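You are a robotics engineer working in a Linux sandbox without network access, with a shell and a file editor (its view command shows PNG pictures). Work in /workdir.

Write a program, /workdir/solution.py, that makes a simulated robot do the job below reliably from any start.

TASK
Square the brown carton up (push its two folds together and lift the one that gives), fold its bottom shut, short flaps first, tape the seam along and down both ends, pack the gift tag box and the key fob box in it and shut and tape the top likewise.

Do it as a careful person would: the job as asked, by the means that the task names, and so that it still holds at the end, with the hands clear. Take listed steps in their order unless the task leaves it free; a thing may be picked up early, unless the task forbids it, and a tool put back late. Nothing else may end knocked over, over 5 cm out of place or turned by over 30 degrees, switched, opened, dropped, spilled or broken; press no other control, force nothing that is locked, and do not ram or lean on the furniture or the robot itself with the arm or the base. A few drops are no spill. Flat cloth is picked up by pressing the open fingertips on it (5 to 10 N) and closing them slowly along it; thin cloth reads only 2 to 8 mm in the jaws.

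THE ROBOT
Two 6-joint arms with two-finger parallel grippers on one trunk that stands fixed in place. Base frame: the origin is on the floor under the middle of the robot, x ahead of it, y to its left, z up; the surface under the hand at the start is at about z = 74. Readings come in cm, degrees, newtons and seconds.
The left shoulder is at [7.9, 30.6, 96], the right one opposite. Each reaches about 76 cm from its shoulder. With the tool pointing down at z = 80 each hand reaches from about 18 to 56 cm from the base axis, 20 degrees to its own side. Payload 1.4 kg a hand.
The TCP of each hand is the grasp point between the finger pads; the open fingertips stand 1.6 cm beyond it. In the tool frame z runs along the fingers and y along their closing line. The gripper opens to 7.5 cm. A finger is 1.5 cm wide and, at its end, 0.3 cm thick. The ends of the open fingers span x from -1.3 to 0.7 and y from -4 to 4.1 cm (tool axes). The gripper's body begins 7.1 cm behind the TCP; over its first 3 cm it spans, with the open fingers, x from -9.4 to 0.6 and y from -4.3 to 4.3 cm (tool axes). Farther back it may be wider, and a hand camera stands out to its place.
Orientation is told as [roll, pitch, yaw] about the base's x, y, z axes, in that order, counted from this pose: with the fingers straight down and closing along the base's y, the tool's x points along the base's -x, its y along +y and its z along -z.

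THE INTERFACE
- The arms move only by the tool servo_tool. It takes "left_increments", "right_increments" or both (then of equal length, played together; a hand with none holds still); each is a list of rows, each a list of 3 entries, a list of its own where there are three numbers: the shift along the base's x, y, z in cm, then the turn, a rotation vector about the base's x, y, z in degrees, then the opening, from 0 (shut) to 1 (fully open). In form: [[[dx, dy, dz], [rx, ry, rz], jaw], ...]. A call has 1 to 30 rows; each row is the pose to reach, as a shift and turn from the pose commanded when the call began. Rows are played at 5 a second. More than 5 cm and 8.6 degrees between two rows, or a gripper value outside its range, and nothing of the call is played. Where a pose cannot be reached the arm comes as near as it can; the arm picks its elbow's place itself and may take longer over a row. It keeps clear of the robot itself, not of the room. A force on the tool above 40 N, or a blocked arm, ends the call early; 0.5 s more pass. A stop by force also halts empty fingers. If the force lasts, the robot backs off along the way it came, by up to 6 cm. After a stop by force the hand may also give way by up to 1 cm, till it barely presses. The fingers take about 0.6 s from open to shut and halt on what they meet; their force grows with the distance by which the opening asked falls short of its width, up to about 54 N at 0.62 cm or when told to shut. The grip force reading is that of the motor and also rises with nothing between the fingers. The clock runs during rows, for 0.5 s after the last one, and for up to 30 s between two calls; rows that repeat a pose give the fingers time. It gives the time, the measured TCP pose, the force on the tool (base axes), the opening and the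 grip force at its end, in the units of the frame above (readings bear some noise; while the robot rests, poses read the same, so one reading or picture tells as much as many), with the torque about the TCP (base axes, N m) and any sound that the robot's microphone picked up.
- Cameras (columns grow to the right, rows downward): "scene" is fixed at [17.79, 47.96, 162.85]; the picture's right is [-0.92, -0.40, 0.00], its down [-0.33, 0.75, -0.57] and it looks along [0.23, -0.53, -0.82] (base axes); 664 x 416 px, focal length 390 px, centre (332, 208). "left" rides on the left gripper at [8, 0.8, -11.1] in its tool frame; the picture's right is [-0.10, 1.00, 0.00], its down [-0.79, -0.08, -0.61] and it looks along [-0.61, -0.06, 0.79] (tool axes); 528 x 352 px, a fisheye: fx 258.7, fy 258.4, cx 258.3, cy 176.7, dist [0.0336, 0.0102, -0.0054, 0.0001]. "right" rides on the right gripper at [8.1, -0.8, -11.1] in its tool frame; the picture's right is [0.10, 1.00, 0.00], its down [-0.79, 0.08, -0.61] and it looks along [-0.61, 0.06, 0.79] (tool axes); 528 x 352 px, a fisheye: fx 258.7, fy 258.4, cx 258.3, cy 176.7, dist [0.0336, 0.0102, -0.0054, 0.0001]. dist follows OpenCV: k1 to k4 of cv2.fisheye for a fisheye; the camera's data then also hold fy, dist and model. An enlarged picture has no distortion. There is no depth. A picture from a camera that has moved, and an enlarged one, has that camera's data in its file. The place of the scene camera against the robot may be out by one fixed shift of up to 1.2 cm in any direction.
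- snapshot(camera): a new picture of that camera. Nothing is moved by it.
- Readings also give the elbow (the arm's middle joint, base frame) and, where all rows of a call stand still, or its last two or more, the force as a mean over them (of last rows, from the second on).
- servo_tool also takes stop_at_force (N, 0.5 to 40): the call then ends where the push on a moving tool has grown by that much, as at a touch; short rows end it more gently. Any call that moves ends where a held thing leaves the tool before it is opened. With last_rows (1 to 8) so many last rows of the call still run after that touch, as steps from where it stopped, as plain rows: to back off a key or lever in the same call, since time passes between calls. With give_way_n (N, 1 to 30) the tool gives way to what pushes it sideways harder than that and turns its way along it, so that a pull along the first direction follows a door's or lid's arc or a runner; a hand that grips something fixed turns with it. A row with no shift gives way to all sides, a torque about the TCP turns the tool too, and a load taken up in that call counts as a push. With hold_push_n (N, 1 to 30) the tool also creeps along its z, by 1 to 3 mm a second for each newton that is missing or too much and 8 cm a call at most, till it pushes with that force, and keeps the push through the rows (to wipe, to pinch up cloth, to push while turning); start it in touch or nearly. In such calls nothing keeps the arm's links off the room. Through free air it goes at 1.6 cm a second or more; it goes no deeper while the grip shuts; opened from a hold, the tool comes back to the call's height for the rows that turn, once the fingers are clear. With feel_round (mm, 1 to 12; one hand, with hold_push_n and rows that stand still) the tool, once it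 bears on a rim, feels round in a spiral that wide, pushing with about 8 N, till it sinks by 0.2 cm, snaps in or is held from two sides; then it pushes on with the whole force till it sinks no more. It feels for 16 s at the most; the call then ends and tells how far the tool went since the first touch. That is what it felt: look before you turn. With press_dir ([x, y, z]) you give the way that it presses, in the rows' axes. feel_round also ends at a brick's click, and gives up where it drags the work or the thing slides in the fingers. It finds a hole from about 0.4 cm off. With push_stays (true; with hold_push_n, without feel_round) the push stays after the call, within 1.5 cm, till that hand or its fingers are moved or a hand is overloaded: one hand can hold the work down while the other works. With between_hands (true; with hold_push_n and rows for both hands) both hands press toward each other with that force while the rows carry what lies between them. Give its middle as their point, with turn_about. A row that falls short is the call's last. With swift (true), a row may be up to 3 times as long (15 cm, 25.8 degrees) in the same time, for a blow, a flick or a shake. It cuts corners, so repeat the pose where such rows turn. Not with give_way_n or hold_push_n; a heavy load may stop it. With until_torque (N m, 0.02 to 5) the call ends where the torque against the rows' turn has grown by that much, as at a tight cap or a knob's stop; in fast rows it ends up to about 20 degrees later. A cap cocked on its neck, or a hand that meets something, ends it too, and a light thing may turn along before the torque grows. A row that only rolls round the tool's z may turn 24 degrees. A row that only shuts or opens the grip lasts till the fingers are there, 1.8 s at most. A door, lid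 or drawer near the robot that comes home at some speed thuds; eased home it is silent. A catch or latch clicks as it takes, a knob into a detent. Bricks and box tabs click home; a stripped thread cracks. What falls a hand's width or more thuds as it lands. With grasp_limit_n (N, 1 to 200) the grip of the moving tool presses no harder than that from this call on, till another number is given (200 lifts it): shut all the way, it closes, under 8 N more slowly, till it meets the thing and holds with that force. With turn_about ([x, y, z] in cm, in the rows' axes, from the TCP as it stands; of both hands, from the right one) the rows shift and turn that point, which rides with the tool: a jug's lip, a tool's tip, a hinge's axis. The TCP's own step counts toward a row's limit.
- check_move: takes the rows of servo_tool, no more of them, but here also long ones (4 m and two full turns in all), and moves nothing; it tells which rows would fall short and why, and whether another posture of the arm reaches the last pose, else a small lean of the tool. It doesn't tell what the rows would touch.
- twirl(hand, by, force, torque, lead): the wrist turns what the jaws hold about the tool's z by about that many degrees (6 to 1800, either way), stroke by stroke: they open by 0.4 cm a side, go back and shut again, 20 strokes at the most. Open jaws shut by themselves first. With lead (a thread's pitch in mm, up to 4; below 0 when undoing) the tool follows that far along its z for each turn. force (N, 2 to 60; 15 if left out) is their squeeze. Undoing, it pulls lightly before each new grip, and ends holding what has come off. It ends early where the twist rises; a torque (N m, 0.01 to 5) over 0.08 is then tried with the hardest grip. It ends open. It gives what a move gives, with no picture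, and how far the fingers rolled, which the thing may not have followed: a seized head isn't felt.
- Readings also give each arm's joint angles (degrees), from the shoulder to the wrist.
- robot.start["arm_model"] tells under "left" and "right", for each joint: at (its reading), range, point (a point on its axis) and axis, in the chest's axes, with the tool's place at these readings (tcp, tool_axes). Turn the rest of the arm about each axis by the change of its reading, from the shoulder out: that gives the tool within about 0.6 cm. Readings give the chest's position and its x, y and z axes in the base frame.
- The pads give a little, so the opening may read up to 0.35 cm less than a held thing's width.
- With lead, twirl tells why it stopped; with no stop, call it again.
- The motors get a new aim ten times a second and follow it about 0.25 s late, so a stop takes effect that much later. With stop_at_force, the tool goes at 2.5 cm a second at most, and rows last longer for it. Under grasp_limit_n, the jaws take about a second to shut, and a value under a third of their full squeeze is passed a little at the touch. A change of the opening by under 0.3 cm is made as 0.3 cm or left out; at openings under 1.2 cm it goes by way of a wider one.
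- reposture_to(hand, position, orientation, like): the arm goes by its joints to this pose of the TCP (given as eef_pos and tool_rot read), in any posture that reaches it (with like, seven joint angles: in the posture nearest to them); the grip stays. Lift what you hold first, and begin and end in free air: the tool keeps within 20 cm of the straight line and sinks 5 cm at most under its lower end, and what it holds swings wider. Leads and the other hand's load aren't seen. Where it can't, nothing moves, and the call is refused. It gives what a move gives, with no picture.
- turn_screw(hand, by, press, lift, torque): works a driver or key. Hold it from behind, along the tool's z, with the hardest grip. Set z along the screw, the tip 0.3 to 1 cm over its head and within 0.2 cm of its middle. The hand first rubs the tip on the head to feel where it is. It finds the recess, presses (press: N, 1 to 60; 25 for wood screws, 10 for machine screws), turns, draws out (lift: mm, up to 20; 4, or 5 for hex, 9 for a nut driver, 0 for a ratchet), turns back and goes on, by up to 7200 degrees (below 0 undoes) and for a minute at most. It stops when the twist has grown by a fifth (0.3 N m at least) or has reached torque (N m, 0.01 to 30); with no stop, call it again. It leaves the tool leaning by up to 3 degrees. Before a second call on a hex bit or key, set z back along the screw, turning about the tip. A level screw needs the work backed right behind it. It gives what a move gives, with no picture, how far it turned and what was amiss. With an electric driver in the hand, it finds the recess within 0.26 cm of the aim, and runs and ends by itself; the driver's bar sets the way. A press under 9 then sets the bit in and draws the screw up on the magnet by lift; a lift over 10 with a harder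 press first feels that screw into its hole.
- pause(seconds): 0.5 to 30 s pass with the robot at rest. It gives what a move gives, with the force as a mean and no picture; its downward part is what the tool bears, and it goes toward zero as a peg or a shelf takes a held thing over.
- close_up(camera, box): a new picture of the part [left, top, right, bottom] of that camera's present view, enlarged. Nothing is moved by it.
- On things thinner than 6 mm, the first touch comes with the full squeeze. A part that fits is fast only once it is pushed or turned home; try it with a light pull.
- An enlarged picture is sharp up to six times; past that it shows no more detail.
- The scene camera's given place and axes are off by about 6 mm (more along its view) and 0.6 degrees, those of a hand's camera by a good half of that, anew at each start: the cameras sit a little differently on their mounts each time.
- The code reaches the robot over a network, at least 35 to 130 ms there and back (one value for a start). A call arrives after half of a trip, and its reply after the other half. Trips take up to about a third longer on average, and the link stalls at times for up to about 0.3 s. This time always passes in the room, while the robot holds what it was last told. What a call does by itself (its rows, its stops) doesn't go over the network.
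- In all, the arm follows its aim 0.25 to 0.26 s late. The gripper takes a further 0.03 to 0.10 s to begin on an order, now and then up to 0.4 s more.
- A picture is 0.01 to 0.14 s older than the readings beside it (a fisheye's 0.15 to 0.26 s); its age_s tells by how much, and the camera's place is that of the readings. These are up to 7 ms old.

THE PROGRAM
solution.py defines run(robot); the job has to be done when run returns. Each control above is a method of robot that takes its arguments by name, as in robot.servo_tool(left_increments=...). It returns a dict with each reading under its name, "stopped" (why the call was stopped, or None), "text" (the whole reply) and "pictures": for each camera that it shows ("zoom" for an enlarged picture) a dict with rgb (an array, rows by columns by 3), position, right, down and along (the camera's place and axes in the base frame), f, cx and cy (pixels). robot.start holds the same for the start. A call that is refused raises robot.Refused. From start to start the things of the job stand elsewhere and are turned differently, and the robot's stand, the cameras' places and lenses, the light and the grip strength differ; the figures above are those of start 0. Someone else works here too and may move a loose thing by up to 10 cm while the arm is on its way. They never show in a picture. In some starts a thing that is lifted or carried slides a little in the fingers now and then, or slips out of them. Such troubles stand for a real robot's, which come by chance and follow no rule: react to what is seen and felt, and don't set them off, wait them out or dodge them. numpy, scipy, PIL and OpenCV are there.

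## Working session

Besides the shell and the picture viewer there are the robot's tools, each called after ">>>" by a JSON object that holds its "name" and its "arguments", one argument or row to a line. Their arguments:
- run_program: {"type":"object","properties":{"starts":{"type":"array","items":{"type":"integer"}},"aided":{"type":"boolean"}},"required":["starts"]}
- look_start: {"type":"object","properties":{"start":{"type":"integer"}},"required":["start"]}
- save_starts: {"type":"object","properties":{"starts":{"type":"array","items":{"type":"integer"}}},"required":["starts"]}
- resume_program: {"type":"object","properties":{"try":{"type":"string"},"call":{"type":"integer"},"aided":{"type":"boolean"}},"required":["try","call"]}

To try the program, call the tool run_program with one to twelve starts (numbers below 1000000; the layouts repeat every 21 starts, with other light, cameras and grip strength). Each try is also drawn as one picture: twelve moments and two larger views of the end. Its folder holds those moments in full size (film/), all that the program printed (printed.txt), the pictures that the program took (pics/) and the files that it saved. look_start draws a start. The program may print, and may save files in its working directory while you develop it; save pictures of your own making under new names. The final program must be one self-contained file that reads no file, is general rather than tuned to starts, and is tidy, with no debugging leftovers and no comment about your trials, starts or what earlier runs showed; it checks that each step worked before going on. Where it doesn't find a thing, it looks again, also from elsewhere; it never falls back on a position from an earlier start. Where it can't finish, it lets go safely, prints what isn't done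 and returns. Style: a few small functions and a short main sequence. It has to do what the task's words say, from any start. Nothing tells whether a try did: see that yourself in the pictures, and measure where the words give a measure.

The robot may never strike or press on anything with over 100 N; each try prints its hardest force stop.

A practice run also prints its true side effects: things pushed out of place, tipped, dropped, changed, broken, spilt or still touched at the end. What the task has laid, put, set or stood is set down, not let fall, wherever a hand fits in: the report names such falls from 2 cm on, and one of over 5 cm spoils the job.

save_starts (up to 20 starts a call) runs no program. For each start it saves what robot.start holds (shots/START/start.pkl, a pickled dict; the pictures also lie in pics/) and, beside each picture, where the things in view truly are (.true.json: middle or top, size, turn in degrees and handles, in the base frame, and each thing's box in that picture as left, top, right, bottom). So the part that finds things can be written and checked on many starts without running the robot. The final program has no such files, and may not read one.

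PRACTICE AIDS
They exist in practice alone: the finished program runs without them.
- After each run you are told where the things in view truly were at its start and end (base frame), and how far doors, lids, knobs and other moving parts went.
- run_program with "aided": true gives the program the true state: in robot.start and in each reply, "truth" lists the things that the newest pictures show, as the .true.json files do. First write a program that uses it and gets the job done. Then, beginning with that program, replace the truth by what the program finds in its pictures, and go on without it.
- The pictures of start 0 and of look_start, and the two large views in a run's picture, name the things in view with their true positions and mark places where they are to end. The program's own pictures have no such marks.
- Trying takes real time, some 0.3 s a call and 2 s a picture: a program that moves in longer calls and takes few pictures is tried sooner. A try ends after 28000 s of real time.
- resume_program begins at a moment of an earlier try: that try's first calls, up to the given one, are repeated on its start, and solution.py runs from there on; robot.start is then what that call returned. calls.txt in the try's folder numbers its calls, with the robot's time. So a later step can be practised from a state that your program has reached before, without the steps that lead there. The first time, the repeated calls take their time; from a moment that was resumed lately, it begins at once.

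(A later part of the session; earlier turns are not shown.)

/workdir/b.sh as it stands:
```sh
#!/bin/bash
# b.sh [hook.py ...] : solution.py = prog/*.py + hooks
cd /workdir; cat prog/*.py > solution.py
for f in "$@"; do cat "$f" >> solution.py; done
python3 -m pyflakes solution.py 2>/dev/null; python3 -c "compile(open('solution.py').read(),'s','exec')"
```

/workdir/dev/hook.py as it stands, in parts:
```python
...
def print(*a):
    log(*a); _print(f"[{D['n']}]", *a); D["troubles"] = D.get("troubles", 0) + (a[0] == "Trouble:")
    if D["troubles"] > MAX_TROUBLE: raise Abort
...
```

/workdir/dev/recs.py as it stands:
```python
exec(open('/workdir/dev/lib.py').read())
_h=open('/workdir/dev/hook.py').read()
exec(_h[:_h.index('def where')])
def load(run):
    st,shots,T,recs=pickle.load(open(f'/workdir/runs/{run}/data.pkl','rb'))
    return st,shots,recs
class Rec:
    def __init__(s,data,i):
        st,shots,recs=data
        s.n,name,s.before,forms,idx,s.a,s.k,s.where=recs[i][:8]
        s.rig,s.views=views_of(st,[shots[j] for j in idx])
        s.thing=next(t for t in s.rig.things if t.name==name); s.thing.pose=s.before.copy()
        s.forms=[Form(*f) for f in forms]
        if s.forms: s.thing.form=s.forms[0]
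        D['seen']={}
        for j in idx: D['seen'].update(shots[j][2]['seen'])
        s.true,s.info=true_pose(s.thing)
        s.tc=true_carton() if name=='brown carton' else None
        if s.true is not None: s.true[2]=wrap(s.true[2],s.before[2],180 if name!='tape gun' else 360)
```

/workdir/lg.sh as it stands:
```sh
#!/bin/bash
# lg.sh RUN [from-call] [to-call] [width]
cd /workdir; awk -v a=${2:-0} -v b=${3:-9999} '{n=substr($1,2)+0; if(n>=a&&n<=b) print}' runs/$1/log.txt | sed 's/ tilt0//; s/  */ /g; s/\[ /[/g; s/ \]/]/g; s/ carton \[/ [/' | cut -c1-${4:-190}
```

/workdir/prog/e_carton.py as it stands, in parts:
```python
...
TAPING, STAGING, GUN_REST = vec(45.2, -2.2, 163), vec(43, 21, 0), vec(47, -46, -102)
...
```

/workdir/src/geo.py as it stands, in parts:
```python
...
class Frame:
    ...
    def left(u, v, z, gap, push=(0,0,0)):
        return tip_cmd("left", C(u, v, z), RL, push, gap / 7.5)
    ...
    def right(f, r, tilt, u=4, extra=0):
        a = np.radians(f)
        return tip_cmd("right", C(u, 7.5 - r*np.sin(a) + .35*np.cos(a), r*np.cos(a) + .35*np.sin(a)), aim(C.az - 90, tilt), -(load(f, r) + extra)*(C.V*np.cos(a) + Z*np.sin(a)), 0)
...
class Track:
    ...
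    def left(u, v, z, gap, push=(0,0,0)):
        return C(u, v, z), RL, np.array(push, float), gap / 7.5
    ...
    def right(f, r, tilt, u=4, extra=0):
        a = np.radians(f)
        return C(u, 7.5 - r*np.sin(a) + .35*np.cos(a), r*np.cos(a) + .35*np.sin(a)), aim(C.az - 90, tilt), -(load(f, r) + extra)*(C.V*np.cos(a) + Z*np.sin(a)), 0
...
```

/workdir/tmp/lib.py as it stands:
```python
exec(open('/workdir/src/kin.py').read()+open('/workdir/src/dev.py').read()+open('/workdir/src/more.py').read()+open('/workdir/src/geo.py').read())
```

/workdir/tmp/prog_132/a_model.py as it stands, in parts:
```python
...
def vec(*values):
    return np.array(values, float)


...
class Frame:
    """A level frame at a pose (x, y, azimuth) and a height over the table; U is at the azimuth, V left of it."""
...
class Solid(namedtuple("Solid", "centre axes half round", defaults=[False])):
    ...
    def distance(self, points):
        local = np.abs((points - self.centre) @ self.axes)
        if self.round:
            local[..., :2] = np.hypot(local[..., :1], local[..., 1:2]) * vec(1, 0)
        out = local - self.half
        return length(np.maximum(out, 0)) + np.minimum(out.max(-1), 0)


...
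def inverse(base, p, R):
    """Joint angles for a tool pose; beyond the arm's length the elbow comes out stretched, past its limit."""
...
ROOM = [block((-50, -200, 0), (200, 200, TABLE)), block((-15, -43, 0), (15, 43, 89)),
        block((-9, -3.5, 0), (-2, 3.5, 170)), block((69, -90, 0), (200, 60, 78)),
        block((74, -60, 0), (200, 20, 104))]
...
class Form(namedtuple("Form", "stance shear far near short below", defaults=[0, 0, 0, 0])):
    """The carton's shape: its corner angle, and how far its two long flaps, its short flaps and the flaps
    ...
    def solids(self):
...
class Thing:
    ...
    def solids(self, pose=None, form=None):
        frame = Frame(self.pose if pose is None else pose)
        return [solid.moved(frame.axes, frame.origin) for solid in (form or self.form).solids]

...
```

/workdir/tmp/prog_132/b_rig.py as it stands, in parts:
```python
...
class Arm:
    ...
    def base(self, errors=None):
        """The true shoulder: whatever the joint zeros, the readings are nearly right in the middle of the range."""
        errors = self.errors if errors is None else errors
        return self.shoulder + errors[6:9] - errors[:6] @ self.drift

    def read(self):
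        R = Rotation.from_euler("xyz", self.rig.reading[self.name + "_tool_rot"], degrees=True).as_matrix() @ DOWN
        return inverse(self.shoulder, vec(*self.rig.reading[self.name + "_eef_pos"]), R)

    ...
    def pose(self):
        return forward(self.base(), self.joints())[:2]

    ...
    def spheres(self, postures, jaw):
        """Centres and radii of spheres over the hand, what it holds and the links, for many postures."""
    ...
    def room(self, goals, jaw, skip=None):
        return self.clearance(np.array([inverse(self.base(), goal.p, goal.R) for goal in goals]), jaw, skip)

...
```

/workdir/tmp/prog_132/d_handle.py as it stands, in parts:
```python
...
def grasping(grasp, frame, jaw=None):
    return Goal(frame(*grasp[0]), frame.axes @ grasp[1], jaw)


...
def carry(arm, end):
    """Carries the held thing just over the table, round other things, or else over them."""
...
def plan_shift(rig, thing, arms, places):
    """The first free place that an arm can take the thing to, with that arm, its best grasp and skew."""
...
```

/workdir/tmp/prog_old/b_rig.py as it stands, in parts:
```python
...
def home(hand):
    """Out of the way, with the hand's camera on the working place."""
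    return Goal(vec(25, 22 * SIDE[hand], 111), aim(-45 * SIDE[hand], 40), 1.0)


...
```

View /workdir/tmp/m.png

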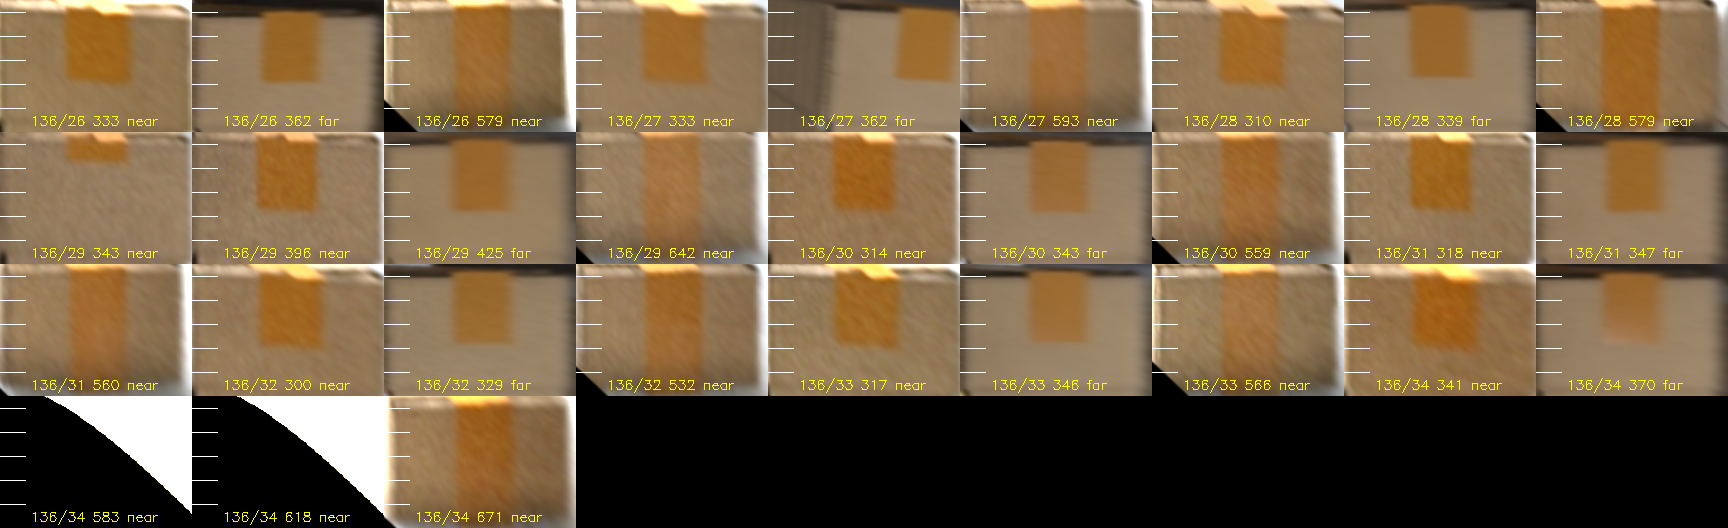

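```bash
cd /workdir && ./lg.sh 136_start128 352 410 150; echo; ./lg.sh 136_start131 405 426 150; echo; ./lg.sh 136_start129 300 345 150; grep -n "def near" -A4 prog/a_model.py
```

```text
[355 662s] find<turn_to #33 245/0.65 d0.6 st92,0,1,1 [45. -2.3 177.9] err [0.2 -0.1 -0.5] z79.2 th87 FB90 BB90 LB93
[358 667s] find<stage #34 51/1.00 d0.2 tag [61.2 12.4 -11.7] err [0. 0.4 -0.7] z77.7
[363 675s] confirm<take #35 71/1.00 d0.2 tag [61.5 12.4 -11.9] err [0.3 0.4 -0.9] z77.7
[364 678s] MOVED gift tag box [61.2 12. -11.] [67.9 6.1 -11.] take<relocate
[365 682s] Trouble: the gift tag box isn't in the fingers
[370 689s] find<relocate #36 54/0.93 d8.7 tag [68.1 6.8 -13.6] err [0.1 0.5 -1.6] z77.7
[373 692s] find<relocate #37 107/0.97 d0.1 tag [68.3 6.8 -13.] err [0.3 0.5 -1.] z77.7
[378 702s] confirm<take #38 56/1.00 d0.8 tag [69. 6.6 -12.5] err [1. 0.3 -0.5] z77.7
[386 719s] NOT FOUND relocate<stage #39 8/0.24 d0.0 tag [43. 21. 0.] err [0.5 0.9 0.] z77.7
[389 722s] find<relocate #40 81/0.96 d0.8 tag [42.4 20.5 -0.3] err [-0.1 0.4 -0.3] z77.7
[395 728s] confirm<take_flap #41 134/0.64 d5.7 st93,-1,5,9 [39.8 0. 207.1] err [1.7 0.7 1.] z79.2 th87 FB90 RB93 BB90 LB92
[395 728s] Trouble: the brown carton may have been moved
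[403 738s] find<place_carton #42 203/0.81 d6.7 st93,-1,3,0 [38.5 -0.6 207.4] err [0.4 0.1 1.3] z79.2 th87 FB90 RB93 BB90 LB92
[409 748s] find<place_carton #43 380/0.69 d0.4 st93,0,0,1 [38.1 -0.5 206.1] err [0.1 0.2 0.] z79.2 th87 FB90 BB90 LB92

[406 761s] lower_in l miss[0. -0.1 -0.2] [42.7 -1.1 91.4] z79.2 th87 FB90 RB92 BB90 LB90
[412 766s] find<pack #40 325/0.92 d0.2 st93,-1,0,-1 [42.7 -1.1 90.9] err [0. -0. -0.6] z79.2 th87 FB90 RB92 BB90 LB90
[415 769s] find<stage #41 35/0.80 d0.8 fob [60.4 22.3 0.9] err [0.3 0.7 12.9] z77.0
[420 778s] confirm<take #42 73/1.00 d0.7 fob [60.3 21.6 -10.9] err [0.2 -0. 1.1] z77.0
[420 778s] Trouble: the key fob box may have been moved
[425 784s] find<relocate #43 74/1.00 d0.9 fob [60.3 21.4 -10.9] err [0.2 -0.2 1.1] z77.0

[301 538s] run_tape l miss[-0.5 0.4 -0.5] [45. -1.8 -18.] z86.6 th87 FB90 RB95 BB90 LB95
[302 545s] roller [13. 0. -1.7] push [-1.3 -1.8 -1.5] axis [0.2 -0.] slope 44 slack 33 [45. -1.8 -18.1] z86.6 th
[303 547s] run_tape<tape_shut heard: rip
[303 547s] roller [11.7 0.3 -1.4] push [-6.3 -0.2 -0.4] axis [0.9 0.1] slope 43 slack 33 [45. -1.8 -18.] z86.6 th
[304 549s] roller [11.8 -0.2 -3.8] push [-6.6 -0.2 -0.8] axis [0.9 -0.8] slope 43 slack 28 [45. -1.8 -18.] z86.6 th
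[305 550s] roller [11.7 -0.2 -4.6] push [-6.4 0.1 -0.6] axis [0.8 -0.9] slope 43 slack 26 [45. -1.8 -17.9] z86.6 th
[306 552s] roller [14.9 0.1 -5.1] push [0.1 0. 0.2] axis [0. 0.3] slope 44 slack 28 [45. -1.8 -17.9] z86.6 th
[307 556s] run_tape l miss[-0.1 0. 0.1] [45. -1.9 -18.] z86.6 th87 FB90 RB95 BB90 LB95
[309 562s] run_tape<tape_shut heard: snap
[309 562s] roller [20.4 -0.1 4.1] push [0. 0.5 0.3] axis [0. -0.4] slope 75 slack 37 [45. -1.9 -18.1] z86.6 th
[310 568s] STOP travel<lay_back stopped in row 24 (right hand): the held thing left the tool; the commanded pose is now the measured one
[310 568s] travel<lay_back heard: thud
[310 568s] Trouble: stopped in row 24 (right hand): the held thing left the tool; the commanded pose is now the measured one
[317 576s] find<is_ready #27 76/0.85 d9.5 gun [49.9 -31.3 -95.3] err [-0.3 -0.3 1.7] z76.9 U
[321 584s] find<is_ready #28 135/0.86 d0.0 gun [49.9 -31.2 -95.4] err [-0.3 -0.2 1.6] z76.9 U
[326 598s] confirm<take #29 84/1.00 d0.5 gun [49.9 -30.7 -96.2] err [-0.3 0.3 0.8] z76.9 U
[334 614s] relocate<park_gun #30 82/1.00 d0.1 gun [47. -45.9 -101.2] err [-0.3 0. 0.8] z76.9 U
[337 616s] find<is_ready #31 75/0.91 d0.0 gun [47. -45.9 -100.6] err [-0.3 0. 1.4] z76.9 U
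[343 625s] find<tape_shut #32 345/0.94 d0.2 st87,90,89,98 [45.3 -1.7 162.1] err [0.2 0.1 0.2] z86.6 th87 FB90 BB90 LB95
103:def near(pose, goal, distance, angle, period=180):
104-    return length(pose[:2] - goal[:2]) < distance and abs(wrap(pose[2] - goal[2], period=period)) < angle
105-
106-
107-class Solid(namedtuple("Solid", "centre axes half round", defaults=[False])):
```

```bash
cd /workdir && cat > tmp/chk5.py <<'E'
exec(open('/workdir/dev/recs.py').read())
st,shots,T,recs=pickle.load(open('/workdir/runs/136_start128/data.pkl','rb'))
print(type(T), len(T))
ks=list(T.keys()) if isinstance(T,dict) else range(len(T))
print(str(T[ks[0]])[:600])
E
python3 tmp/chk5.py; sed -n '364,390p' runs/136_start128/calls.txt | tr '\n' ';'; ls runs/136_start128/pics | awk -F_ '$1>=360 && $1<=396' | grep png | tr '\n' ' '; grep -n "def hand_parts" -A12 prog/a_model.py; grep -n "class Box" -A22 prog/a_model.py
```

```text
<class 'dict'> 11
{'name': 'brown carton', 'centre': [41.8, -10.2, 79.2], 'size': [22.0, 10.1, 0.4], 'yaw': 159.0, 'tilt': 90, 'foot_top_z': [74.2, 84.3]}
364 678.2 s servo_tool;365 682.4 s servo_tool;366 684.0 s servo_tool;367 685.7 s servo_tool;368 687.5 s servo_tool;369 688.6 s pause;370 688.7 s snapshot;371 691.3 s servo_tool;372 692.4 s pause;373 692.5 s snapshot;374 695.5 s servo_tool;375 696.5 s servo_tool;376 700.5 s servo_tool;377 701.6 s pause;378 701.7 s snapshot;379 704.6 s servo_tool;380 707.2 s servo_tool;381 712.6 s servo_tool;382 714.8 s servo_tool;383 716.6 s servo_tool;384 718.2 s servo_tool;385 719.4 s pause;386 719.5 s snapshot;387 721.3 s servo_tool;388 722.4 s pause;389 722.5 s snapshot;390 723.5 s servo_tool;360_right.png 365_left.png 368_right.png 372_left.png 374_right.png 382_left.png 385_right.png 389_left.png 391_right.png 182:def hand_parts(jaw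):
183-    """Surface points of the two fingers, the body, the motor and the camera, in the tool frame."""
184-    profile = [(1.6, -0.7, .25), (0.4, -1.7, .4), (-0.8, -2.8, .6), (-2, -3.8, 1), (-3.4, -5, 1.6),
185-               (-4.7, -7, 2.2), (-5.6, -9.5, 2.6)]
186-    finger = np.array([(x, jaw * OPENING / 2 + y, z) for z, back, thick in profile
187-                       for x in np.linspace(back, .65, int(1.8 - back / 2.5) + 1) for y in (0, thick)])
188-    body = [(x, y, z) for x in np.linspace(-9.5, .6, 5) for y in (-4.3, 0, 4.3) for z in (-7, -9.4)]
189-    motor = [(-4.4 + 3.5 * cos(a), 3.5 * sin(a), z) for a in range(0, 360, 60) for z in (-12, -16, -20)]
190-    camera = list(product((6.9, 10.1), (-1.9, 1.9), (-10.9, -14.1))) + [(x, 0, -12) for x in (1, 3, 5)]
191-    return [finger, finger * vec(1, -1, 1), np.array(body), np.array(motor), np.array(camera)]
192-
193-
194-# ---------------------------------------------------------------- the things
263:class Box(Thing):
264-    """A small box, with its length at its azimuth. Grasps are tool poses in its own frame."""
265-    weight, squeeze, jaw, skews = 2.4, 28, 1.0, (0, -14, 14)
266-
267-    def __init__(self, name, colour, size, pose):
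268-        self.width, self.height, self.balance = size[1], size[2], Z * size[2] / 2
269-        choices = product((1.5, size[2] / 2), (30, 15, 45, 0, 60, -15, -30, -45), (0, 180))
270-        self.grasps = [(self.balance + Z * high - rot(Z, way) @ X * sin(tilt) * 2, aim(way, tilt))
271-                       for high, tilt, way in choices]
272-        super().__init__(name, colour, Shape([Solid(self.balance, np.eye(3), vec(*size) / 2 - .1)]), pose)
273-
274-
275-# The tape gun's handle, hub, roll, roller and side plate. When it lies overturned, the plate hides most of the hub.
276-UPRIGHT = Shape([block((-6, -1, 1.2), (7, 1, 4.6)), Solid(vec(13.05, 2.5, 5.2), np.eye(3), vec(3.8, 3.8, .3), True),
277-                 Solid(vec(13.05, 2.5, 2.9), np.eye(3), vec(5.45, 5.45, 2.4), True),
278-                 Solid(ROLLER, np.eye(3), vec(1.2, 1.2, 2.9), True), block((7, -4, 0), (23.5, 1, .5))])
279-OVERTURNED = Shape([solid.moved(rot(Y, -4) @ rot(X, 180), Z * 5)
280-                    for solid in (UPRIGHT.solids[0], block((10.6, 4.7, .3), (15.6, 6.2, .5)), *UPRIGHT.solids[2:])])
281-
282-
283-class Gun(Thing):
284-    """The tape gun as it lies, with its handle at its azimuth."""
285-    weight, squeeze, period, width, jaw, skews = 4.3, 200, 360, 2.2, .7, (0,)
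```

```bash
cd /workdir && cat > tmp/chk5.py <<'E'
exec(open('/workdir/dev/recs.py').read())
data=load('136_start128')
ims=[]
for i in (37,38,39,40):
    r=Rec(data,i); print(i,r.n,r.where,r.tc, r.rig.left.pose()[0].round(1), r.views[0].q.round())
    ims.append(cv2.resize(np.uint8(np.clip(r.views[-1].rgb,0,255)),None,fx=.8,fy=.8))
cv2.imwrite('/workdir/tmp/m.png',np.vstack([np.hstack(ims[:2]),np.hstack(ims[2:])])[...,::-1])
r=Rec(data,37); rig=r.rig; left=rig.left
rig.carton.pose=vec(45,-2.3,177.9); rig.carton.form=Form('standing',92,below=90); rig.tags.pose=vec(68.3,6.8,-13); rig.fobs.pose=vec(60.5,21.5,-12); rig.gun.pose=GUN_REST
rig.right.read=lambda: inverse(rig.right.shoulder,*rig.right.home[:2])
arm,grasp,skew,end=plan_shift(rig,rig.tags,[left],[STAGING]); print(grasp[0],(grasp[1]@Z).round(2),skew,end)
print('take',left.room([grasping(grasp,Frame(rig.tags.pose+Z*skew,l)) for l in (8,4,0)],1,rig.tags).round(1))
left.held,left.grasp=rig.tags,grasp
def mv(*goals,**k):
    print(len(goals)); R=left.room(goals,.7)
    for g,x in zip(goals,R): print(g.p.round(1),round(x,1))
left.move=mv
carry(left,end)
E
python3 tmp/chk5.py
```

```text
37 373 find<relocate None [53.2 24.7 99.9] [-19.  31.  91.  23.  -4.  -5.]
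38 378 confirm<take None [66.3  7.3 89.7] [-23.  55.  63.   8. -10.  -7.]
39 386 relocate<stage None [41.2 20.9 89.4] [-22.   0. 147. -21. -20. -13.]
40 389 find<relocate None [34.  21.1 89.5] [-24.  -9. 139.  18. -16. -21.]
[-1.7  0.   7.5] [ 0.9  0.  -0.5] 0 [43. 21.  0.]
take [2.4 1.1 1.1]
11
[66.6  7.2 83.3] -2.1
[64.1  8.6 83.3] -2.1
[61.5 10.  83.3] -0.7
[59.  11.3 83.3] 1.4
[56.5 12.7 83.3] 1.9
[53.9 14.1 83.3] 1.9
[51.4 15.5 83.3] 1.9
[48.9 16.9 83.3] 1.0
[46.3 18.2 83.3] 0.4
[43.8 19.6 83.3] 1.9
[41.3 21.  83.3] 1.9
```

View /workdir/tmp/m.png

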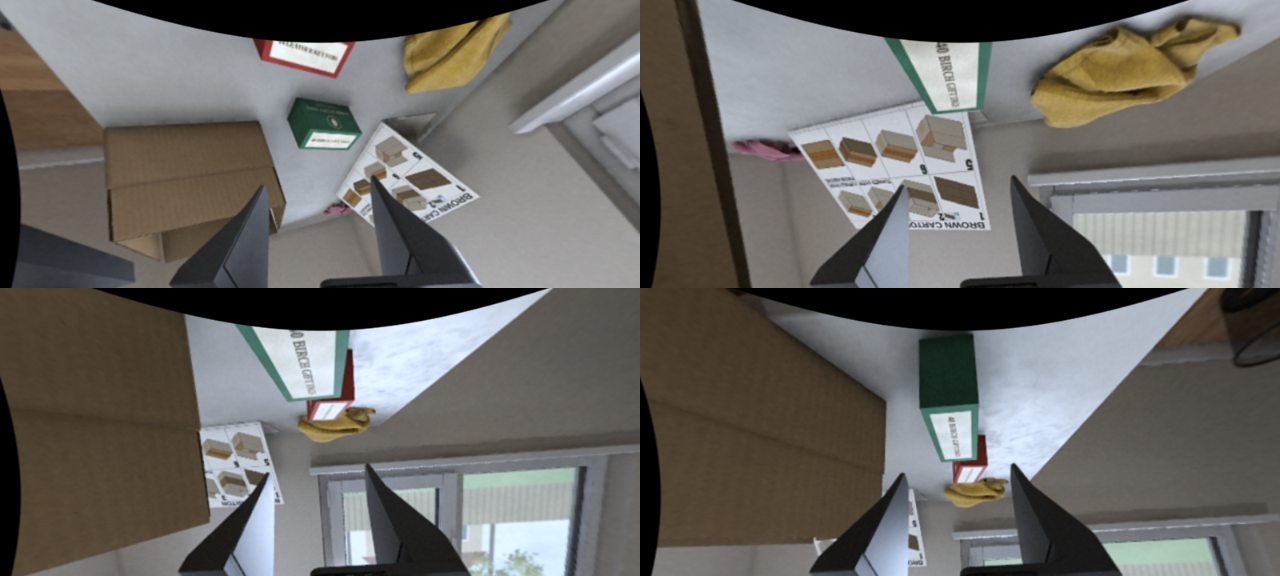

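```bash
cd /workdir && grep -n "^ROOM" -A4 prog/a_model.py; cat >> tmp/chk5.py <<'E'
def mv(*goals,**k):
    Q=np.array([inverse(left.base(),g.p,g.R) for g in goals]); c,rad=left.spheres(Q,.7)
    for g,cc in zip(goals,c):
        d=lambda S:(np.min([s.distance(cc) for s in S],axis=0)-rad)
        a=d(rig.carton.solids()); print(g.p.round(1),'room',d(ROOM).min().round(1),'carton',a.min().round(1),cc[a.argmin()].round(1),rad[a.argmin()],'fob',d(rig.fobs.solids()).min().round(1))
left.move=mv
carry(left,end)
import pickle
S=pickle.load(open('/workdir/runs/136_start128/states.pkl','rb'))
for n in (379,380,381,382,383):
    s=pickle.loads(S[n]); a=s['arms'][0]; print(n,[x for x in a][:1], [str(x)[:150] for x in a[1:]][:6])
    if n==380: print({k:str(v)[:700] for k,v in s.items() if k!='arms'})
E
python3 tmp/chk5.py | tail -22 | cut -c1-900
```

```text
200:ROOM = [block((-50, -200, 0), (200, 200, TABLE)), block((-15, -43, 0), (15, 43, 89)),
201-        block((-9, -3.5, 0), (-2, 3.5, 170)), block((69, -90, 0), (200, 60, 78)),
202-        block((74, -60, 0), (200, 20, 104))]
203-
204-
[51.4 15.5 83.3] 1.9
[48.9 16.9 83.3] 1.0
[46.3 18.2 83.3] 0.4
[43.8 19.6 83.3] 1.9
[41.3 21.  83.3] 1.9
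[66.6  7.2 83.3] room -2.1 carton 1.1 [57.4  4.9 87.5] 0.0 fob 7.5
[64.1  8.6 83.3] room -2.1 carton 0.8 [56.2  5.8 89.7] 0.0 fob 7.0
[61.5 10.  83.3] room -0.7 carton 0.6 [55.5  5.7 85.5] 0.0 fob 6.1
[59.  11.3 83.3] room 1.8 carton 1.4 [56.1  6.5 90.8] 0.0 fob 5.1
[56.5 12.7 83.3] room 1.9 carton 2.6 [54.7  7.7 92.6] 0.0 fob 4.0
[53.9 14.1 83.3] room 1.9 carton 3.8 [52.2  9.  92.6] 0.0 fob 3.0
[51.4 15.5 83.3] room 1.9 carton 5.0 [49.8 10.4 92.6] 0.0 fob 2.0
[48.9 16.9 83.3] room 1.9 carton 6.3 [46.4 11.8 90.8] 0.0 fob 1.0
[46.3 18.2 83.3] room 1.9 carton 7.5 [44.  13.1 90.8] 0.0 fob 0.4
[43.8 19.6 83.3] room 1.9 carton 8.7 [38.5 14.5 85.5] 0.0 fob 3.2
[41.3 21.  83.3] room 1.9 carton 9.9 [36.1 15.8 85.5] 0.0 fob 5.6
379 [array([ 0.8,  0.1,  0.5, -5. ,  1.9,  2.4, -0. ,  0.3,  0. , -0. ,  0.1,  0.3,  0.3, -0.5, -0. ])] ['[-22.9  64.9  62.6  -2.7 -10.2  -7.3]', '[0. 0. 0. 0. 0. 0.]', '0', '(array([  8.1,   0.8, -11.2]), array([[-0.1, -0.8, -0.6],\n       [ 1. , -0.1, -0.1],\n       [-0. , -0.6,  0.8]]))', 'None', '(array([-1.7,  0. ,  5.2]), array([[-0.5,  0. ,  0.9],\n       [ 0. ,  1. ,  0. ],\n       [-0.9,  0. , -0.5]]))']
380 [array([ 0.8,  0.1,  0.5, -5. ,  1.9,  2.4, -0. ,  0.3,  0. , -0. ,  0.1,  0.3,  0.3, -0.5, -0. ])] ['[-21.7  15.1 150.8 -43.6 -20.3 -13.3]', '[0.  0.6 0.5 2.7 0.4 0. ]', '0', '(array([  8.1,   0.8, -11.2]), array([[-0.1, -0.8, -0.6],\n       [ 1. , -0.1, -0.1],\n       [-0. , -0.6,  0.8]]))', 'gift tag box', '(array([-1.7,  0. ,  7.5]), array([[-0.5,  0. ,  0.9],\n       [ 0. ,  1. ,  0. ],\n       [-0.9,  0. , -0.5]]))']
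{'casts': '[[array([ 0.1,  0. , -0.1], dtype=float32), array([ 0.1,  0. , -0.1], dtype=float32), array([ 0.1,  0. , -0.1], dtype=float32), array([ 0.1,  0. , -0.1], dtype=float32), array([ 0.1,  0. , -0.1], dtype=float32), array([ 0.1,  0. , -0.1], dtype=float32), array([ 0.1,  0. , -0.1], dtype=float32), array([ 0. ,  0. , -0.1], dtype=float32), array([ 0. ,  0. , -0.1], dtype=float32), array([ 0. ,  0. , -0.1], dtype=float32), array([ 0. ,  0. , -0.1], dtype=float32), array([ 0.1,  0. , -0.1], dtype=float32), array([ 0.1,  0. , -0.1], dtype=float32), array([ 0.1,  0. , -0.1], dtype=float32), array([ 0. ,  0. , -0.1], dtype=float32), array([ 0. ,  0. , -0.1], dtype=float32), array([ 0.1,  0. , -0.1], ', 'n': '380', 'extra': "{'gun_home': array([ 53. , -54.9,  -0.9])}", 'things': "{'brown carton': (array([ 45. ,  -2.3, 177.9]), ('standing', np.float64(92.35455518198178), np.float64(0.035
381 [array([ 0.8,  0.1,  0.5, -5. ,  1.9,  2.4, -0. ,  0.3,  0. , -0. ,  0.1,  0.3,  0.3, -0.5, -0. ])] ['[-21.7  21.1 151.8 -46.7 -19.9 -13.3]', '[0. 0. 0. 0. 0. 0.]', '0', '(array([  8.1,   0.8, -11.2]), array([[-0.1, -0.8, -0.6],\n       [ 1. , -0.1, -0.1],\n       [-0. , -0.6,  0.8]]))', 'gift tag box', '(array([-1.7,  0. ,  7.5]), array([[-0.5,  0. ,  0.9],\n       [ 0. ,  1. ,  0. ],\n       [-0.9,  0. , -0.5]]))']
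382 [array([ 0.8,  0.1,  0.5, -5. ,  1.9,  2.4, -0. ,  0.3,  0. , -0. ,  0.1,  0.3,  0.3, -0.5, -0. ])] ['[-21.7  21.1 151.8 -46.7 -19.9 -13.3]', '[0. 0. 0. 0. 0. 0.]', '0.8933333333333333', '(array([  8.1,   0.8, -11.2]), array([[-0.1, -0.8, -0.6],\n       [ 1. , -0.1, -0.1],\n       [-0. , -0.6,  0.8]]))', 'None', '(array([-1.7,  0. ,  7.5]), array([[-0.5,  0. ,  0.9],\n       [ 0. ,  1. ,  0. ],\n       [-0.9,  0. , -0.5]]))']
383 [array([ 0.8,  0.1,  0.5, -5. ,  1.9,  2.4, -0. ,  0.3,  0. , -0. ,  0.1,  0.3,  0.3, -0.5, -0. ])] ['[-21.7   0.1 146.8 -20.8 -19.9 -13.3]', '[0. 0. 0. 0. 0. 0.]', '0.8933333333333333', '(array([  8.1,   0.8, -11.2]), array([[-0.1, -0.8, -0.6],\n       [ 1. , -0.1, -0.1],\n       [-0. , -0.6,  0.8]]))', 'None', '(array([-1.7,  0. ,  7.5]), array([[-0.5,  0. ,  0.9],\n       [ 0. ,  1. ,  0. ],\n       [-0.9,  0. , -0.5]]))']
```

```bash
cd /workdir && ./b.sh && wc -l solution.py && python3 -m pyflakes solution.py 2>/dev/null; awk 'length>120' solution.py | wc -l; grep -n "open(\|pickle\|truth\|import " solution.py; sed -n 1,60p solution.py; cp solution.py tmp/solution_137.py; rm -rf tmp/prog_137; cp -r prog tmp/prog_137
```

```text
1547 solution.py
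0
7:from collections import namedtuple
8:from contextlib import contextmanager, suppress
9:from functools import cached_property
10:from itertools import islice, product
12:import cv2
13:import numpy as np
14:from scipy.ndimage import map_coordinates
15:from scipy.optimize import least_squares
16:from scipy.spatial.distance import cdist
17:from scipy.spatial.transform import Rotation
"""Squares up a flat carton, shuts and tapes its bottom, packs two boxes in it, shuts and tapes its top.

Lengths are in cm, angles in degrees and forces in N, in the robot's base frame. Things are found by
fitting their outlines to the pictures of the two hand cameras. The joints are soft, so a push is
made by commanding the joint deflection that goes with it, and it is felt the same way.
"""
from collections import namedtuple
from contextlib import contextmanager, suppress
from functools import cached_property
from itertools import islice, product

import cv2
import numpy as np
from scipy.ndimage import map_coordinates
from scipy.optimize import least_squares
from scipy.spatial.distance import cdist
from scipy.spatial.transform import Rotation

X, Y, Z = np.eye(3)
NONE = np.zeros(3)
DOWN = np.diag([-1.0, 1.0, -1.0])
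TABLE = 74.0


class Failed(Exception):
    """A step didn't work out."""


def check(condition, trouble):
    if not condition:
        raise Failed(trouble)


# ---------------------------------------------------------------- geometry

def vec(*values):
    return np.array(values, float)


def length(v):
    return np.linalg.norm(v, axis=-1)


def unit(v):
    return v / max(length(v), 1e-9)


def sin(degrees):
    return np.sin(np.radians(degrees))


def cos(degrees):
    return np.cos(np.radians(degrees))


def bearing(v):
    return np.degrees(np.arctan2(v[1], v[0]))


def wrap(angle, near=0.0, period=360):
```

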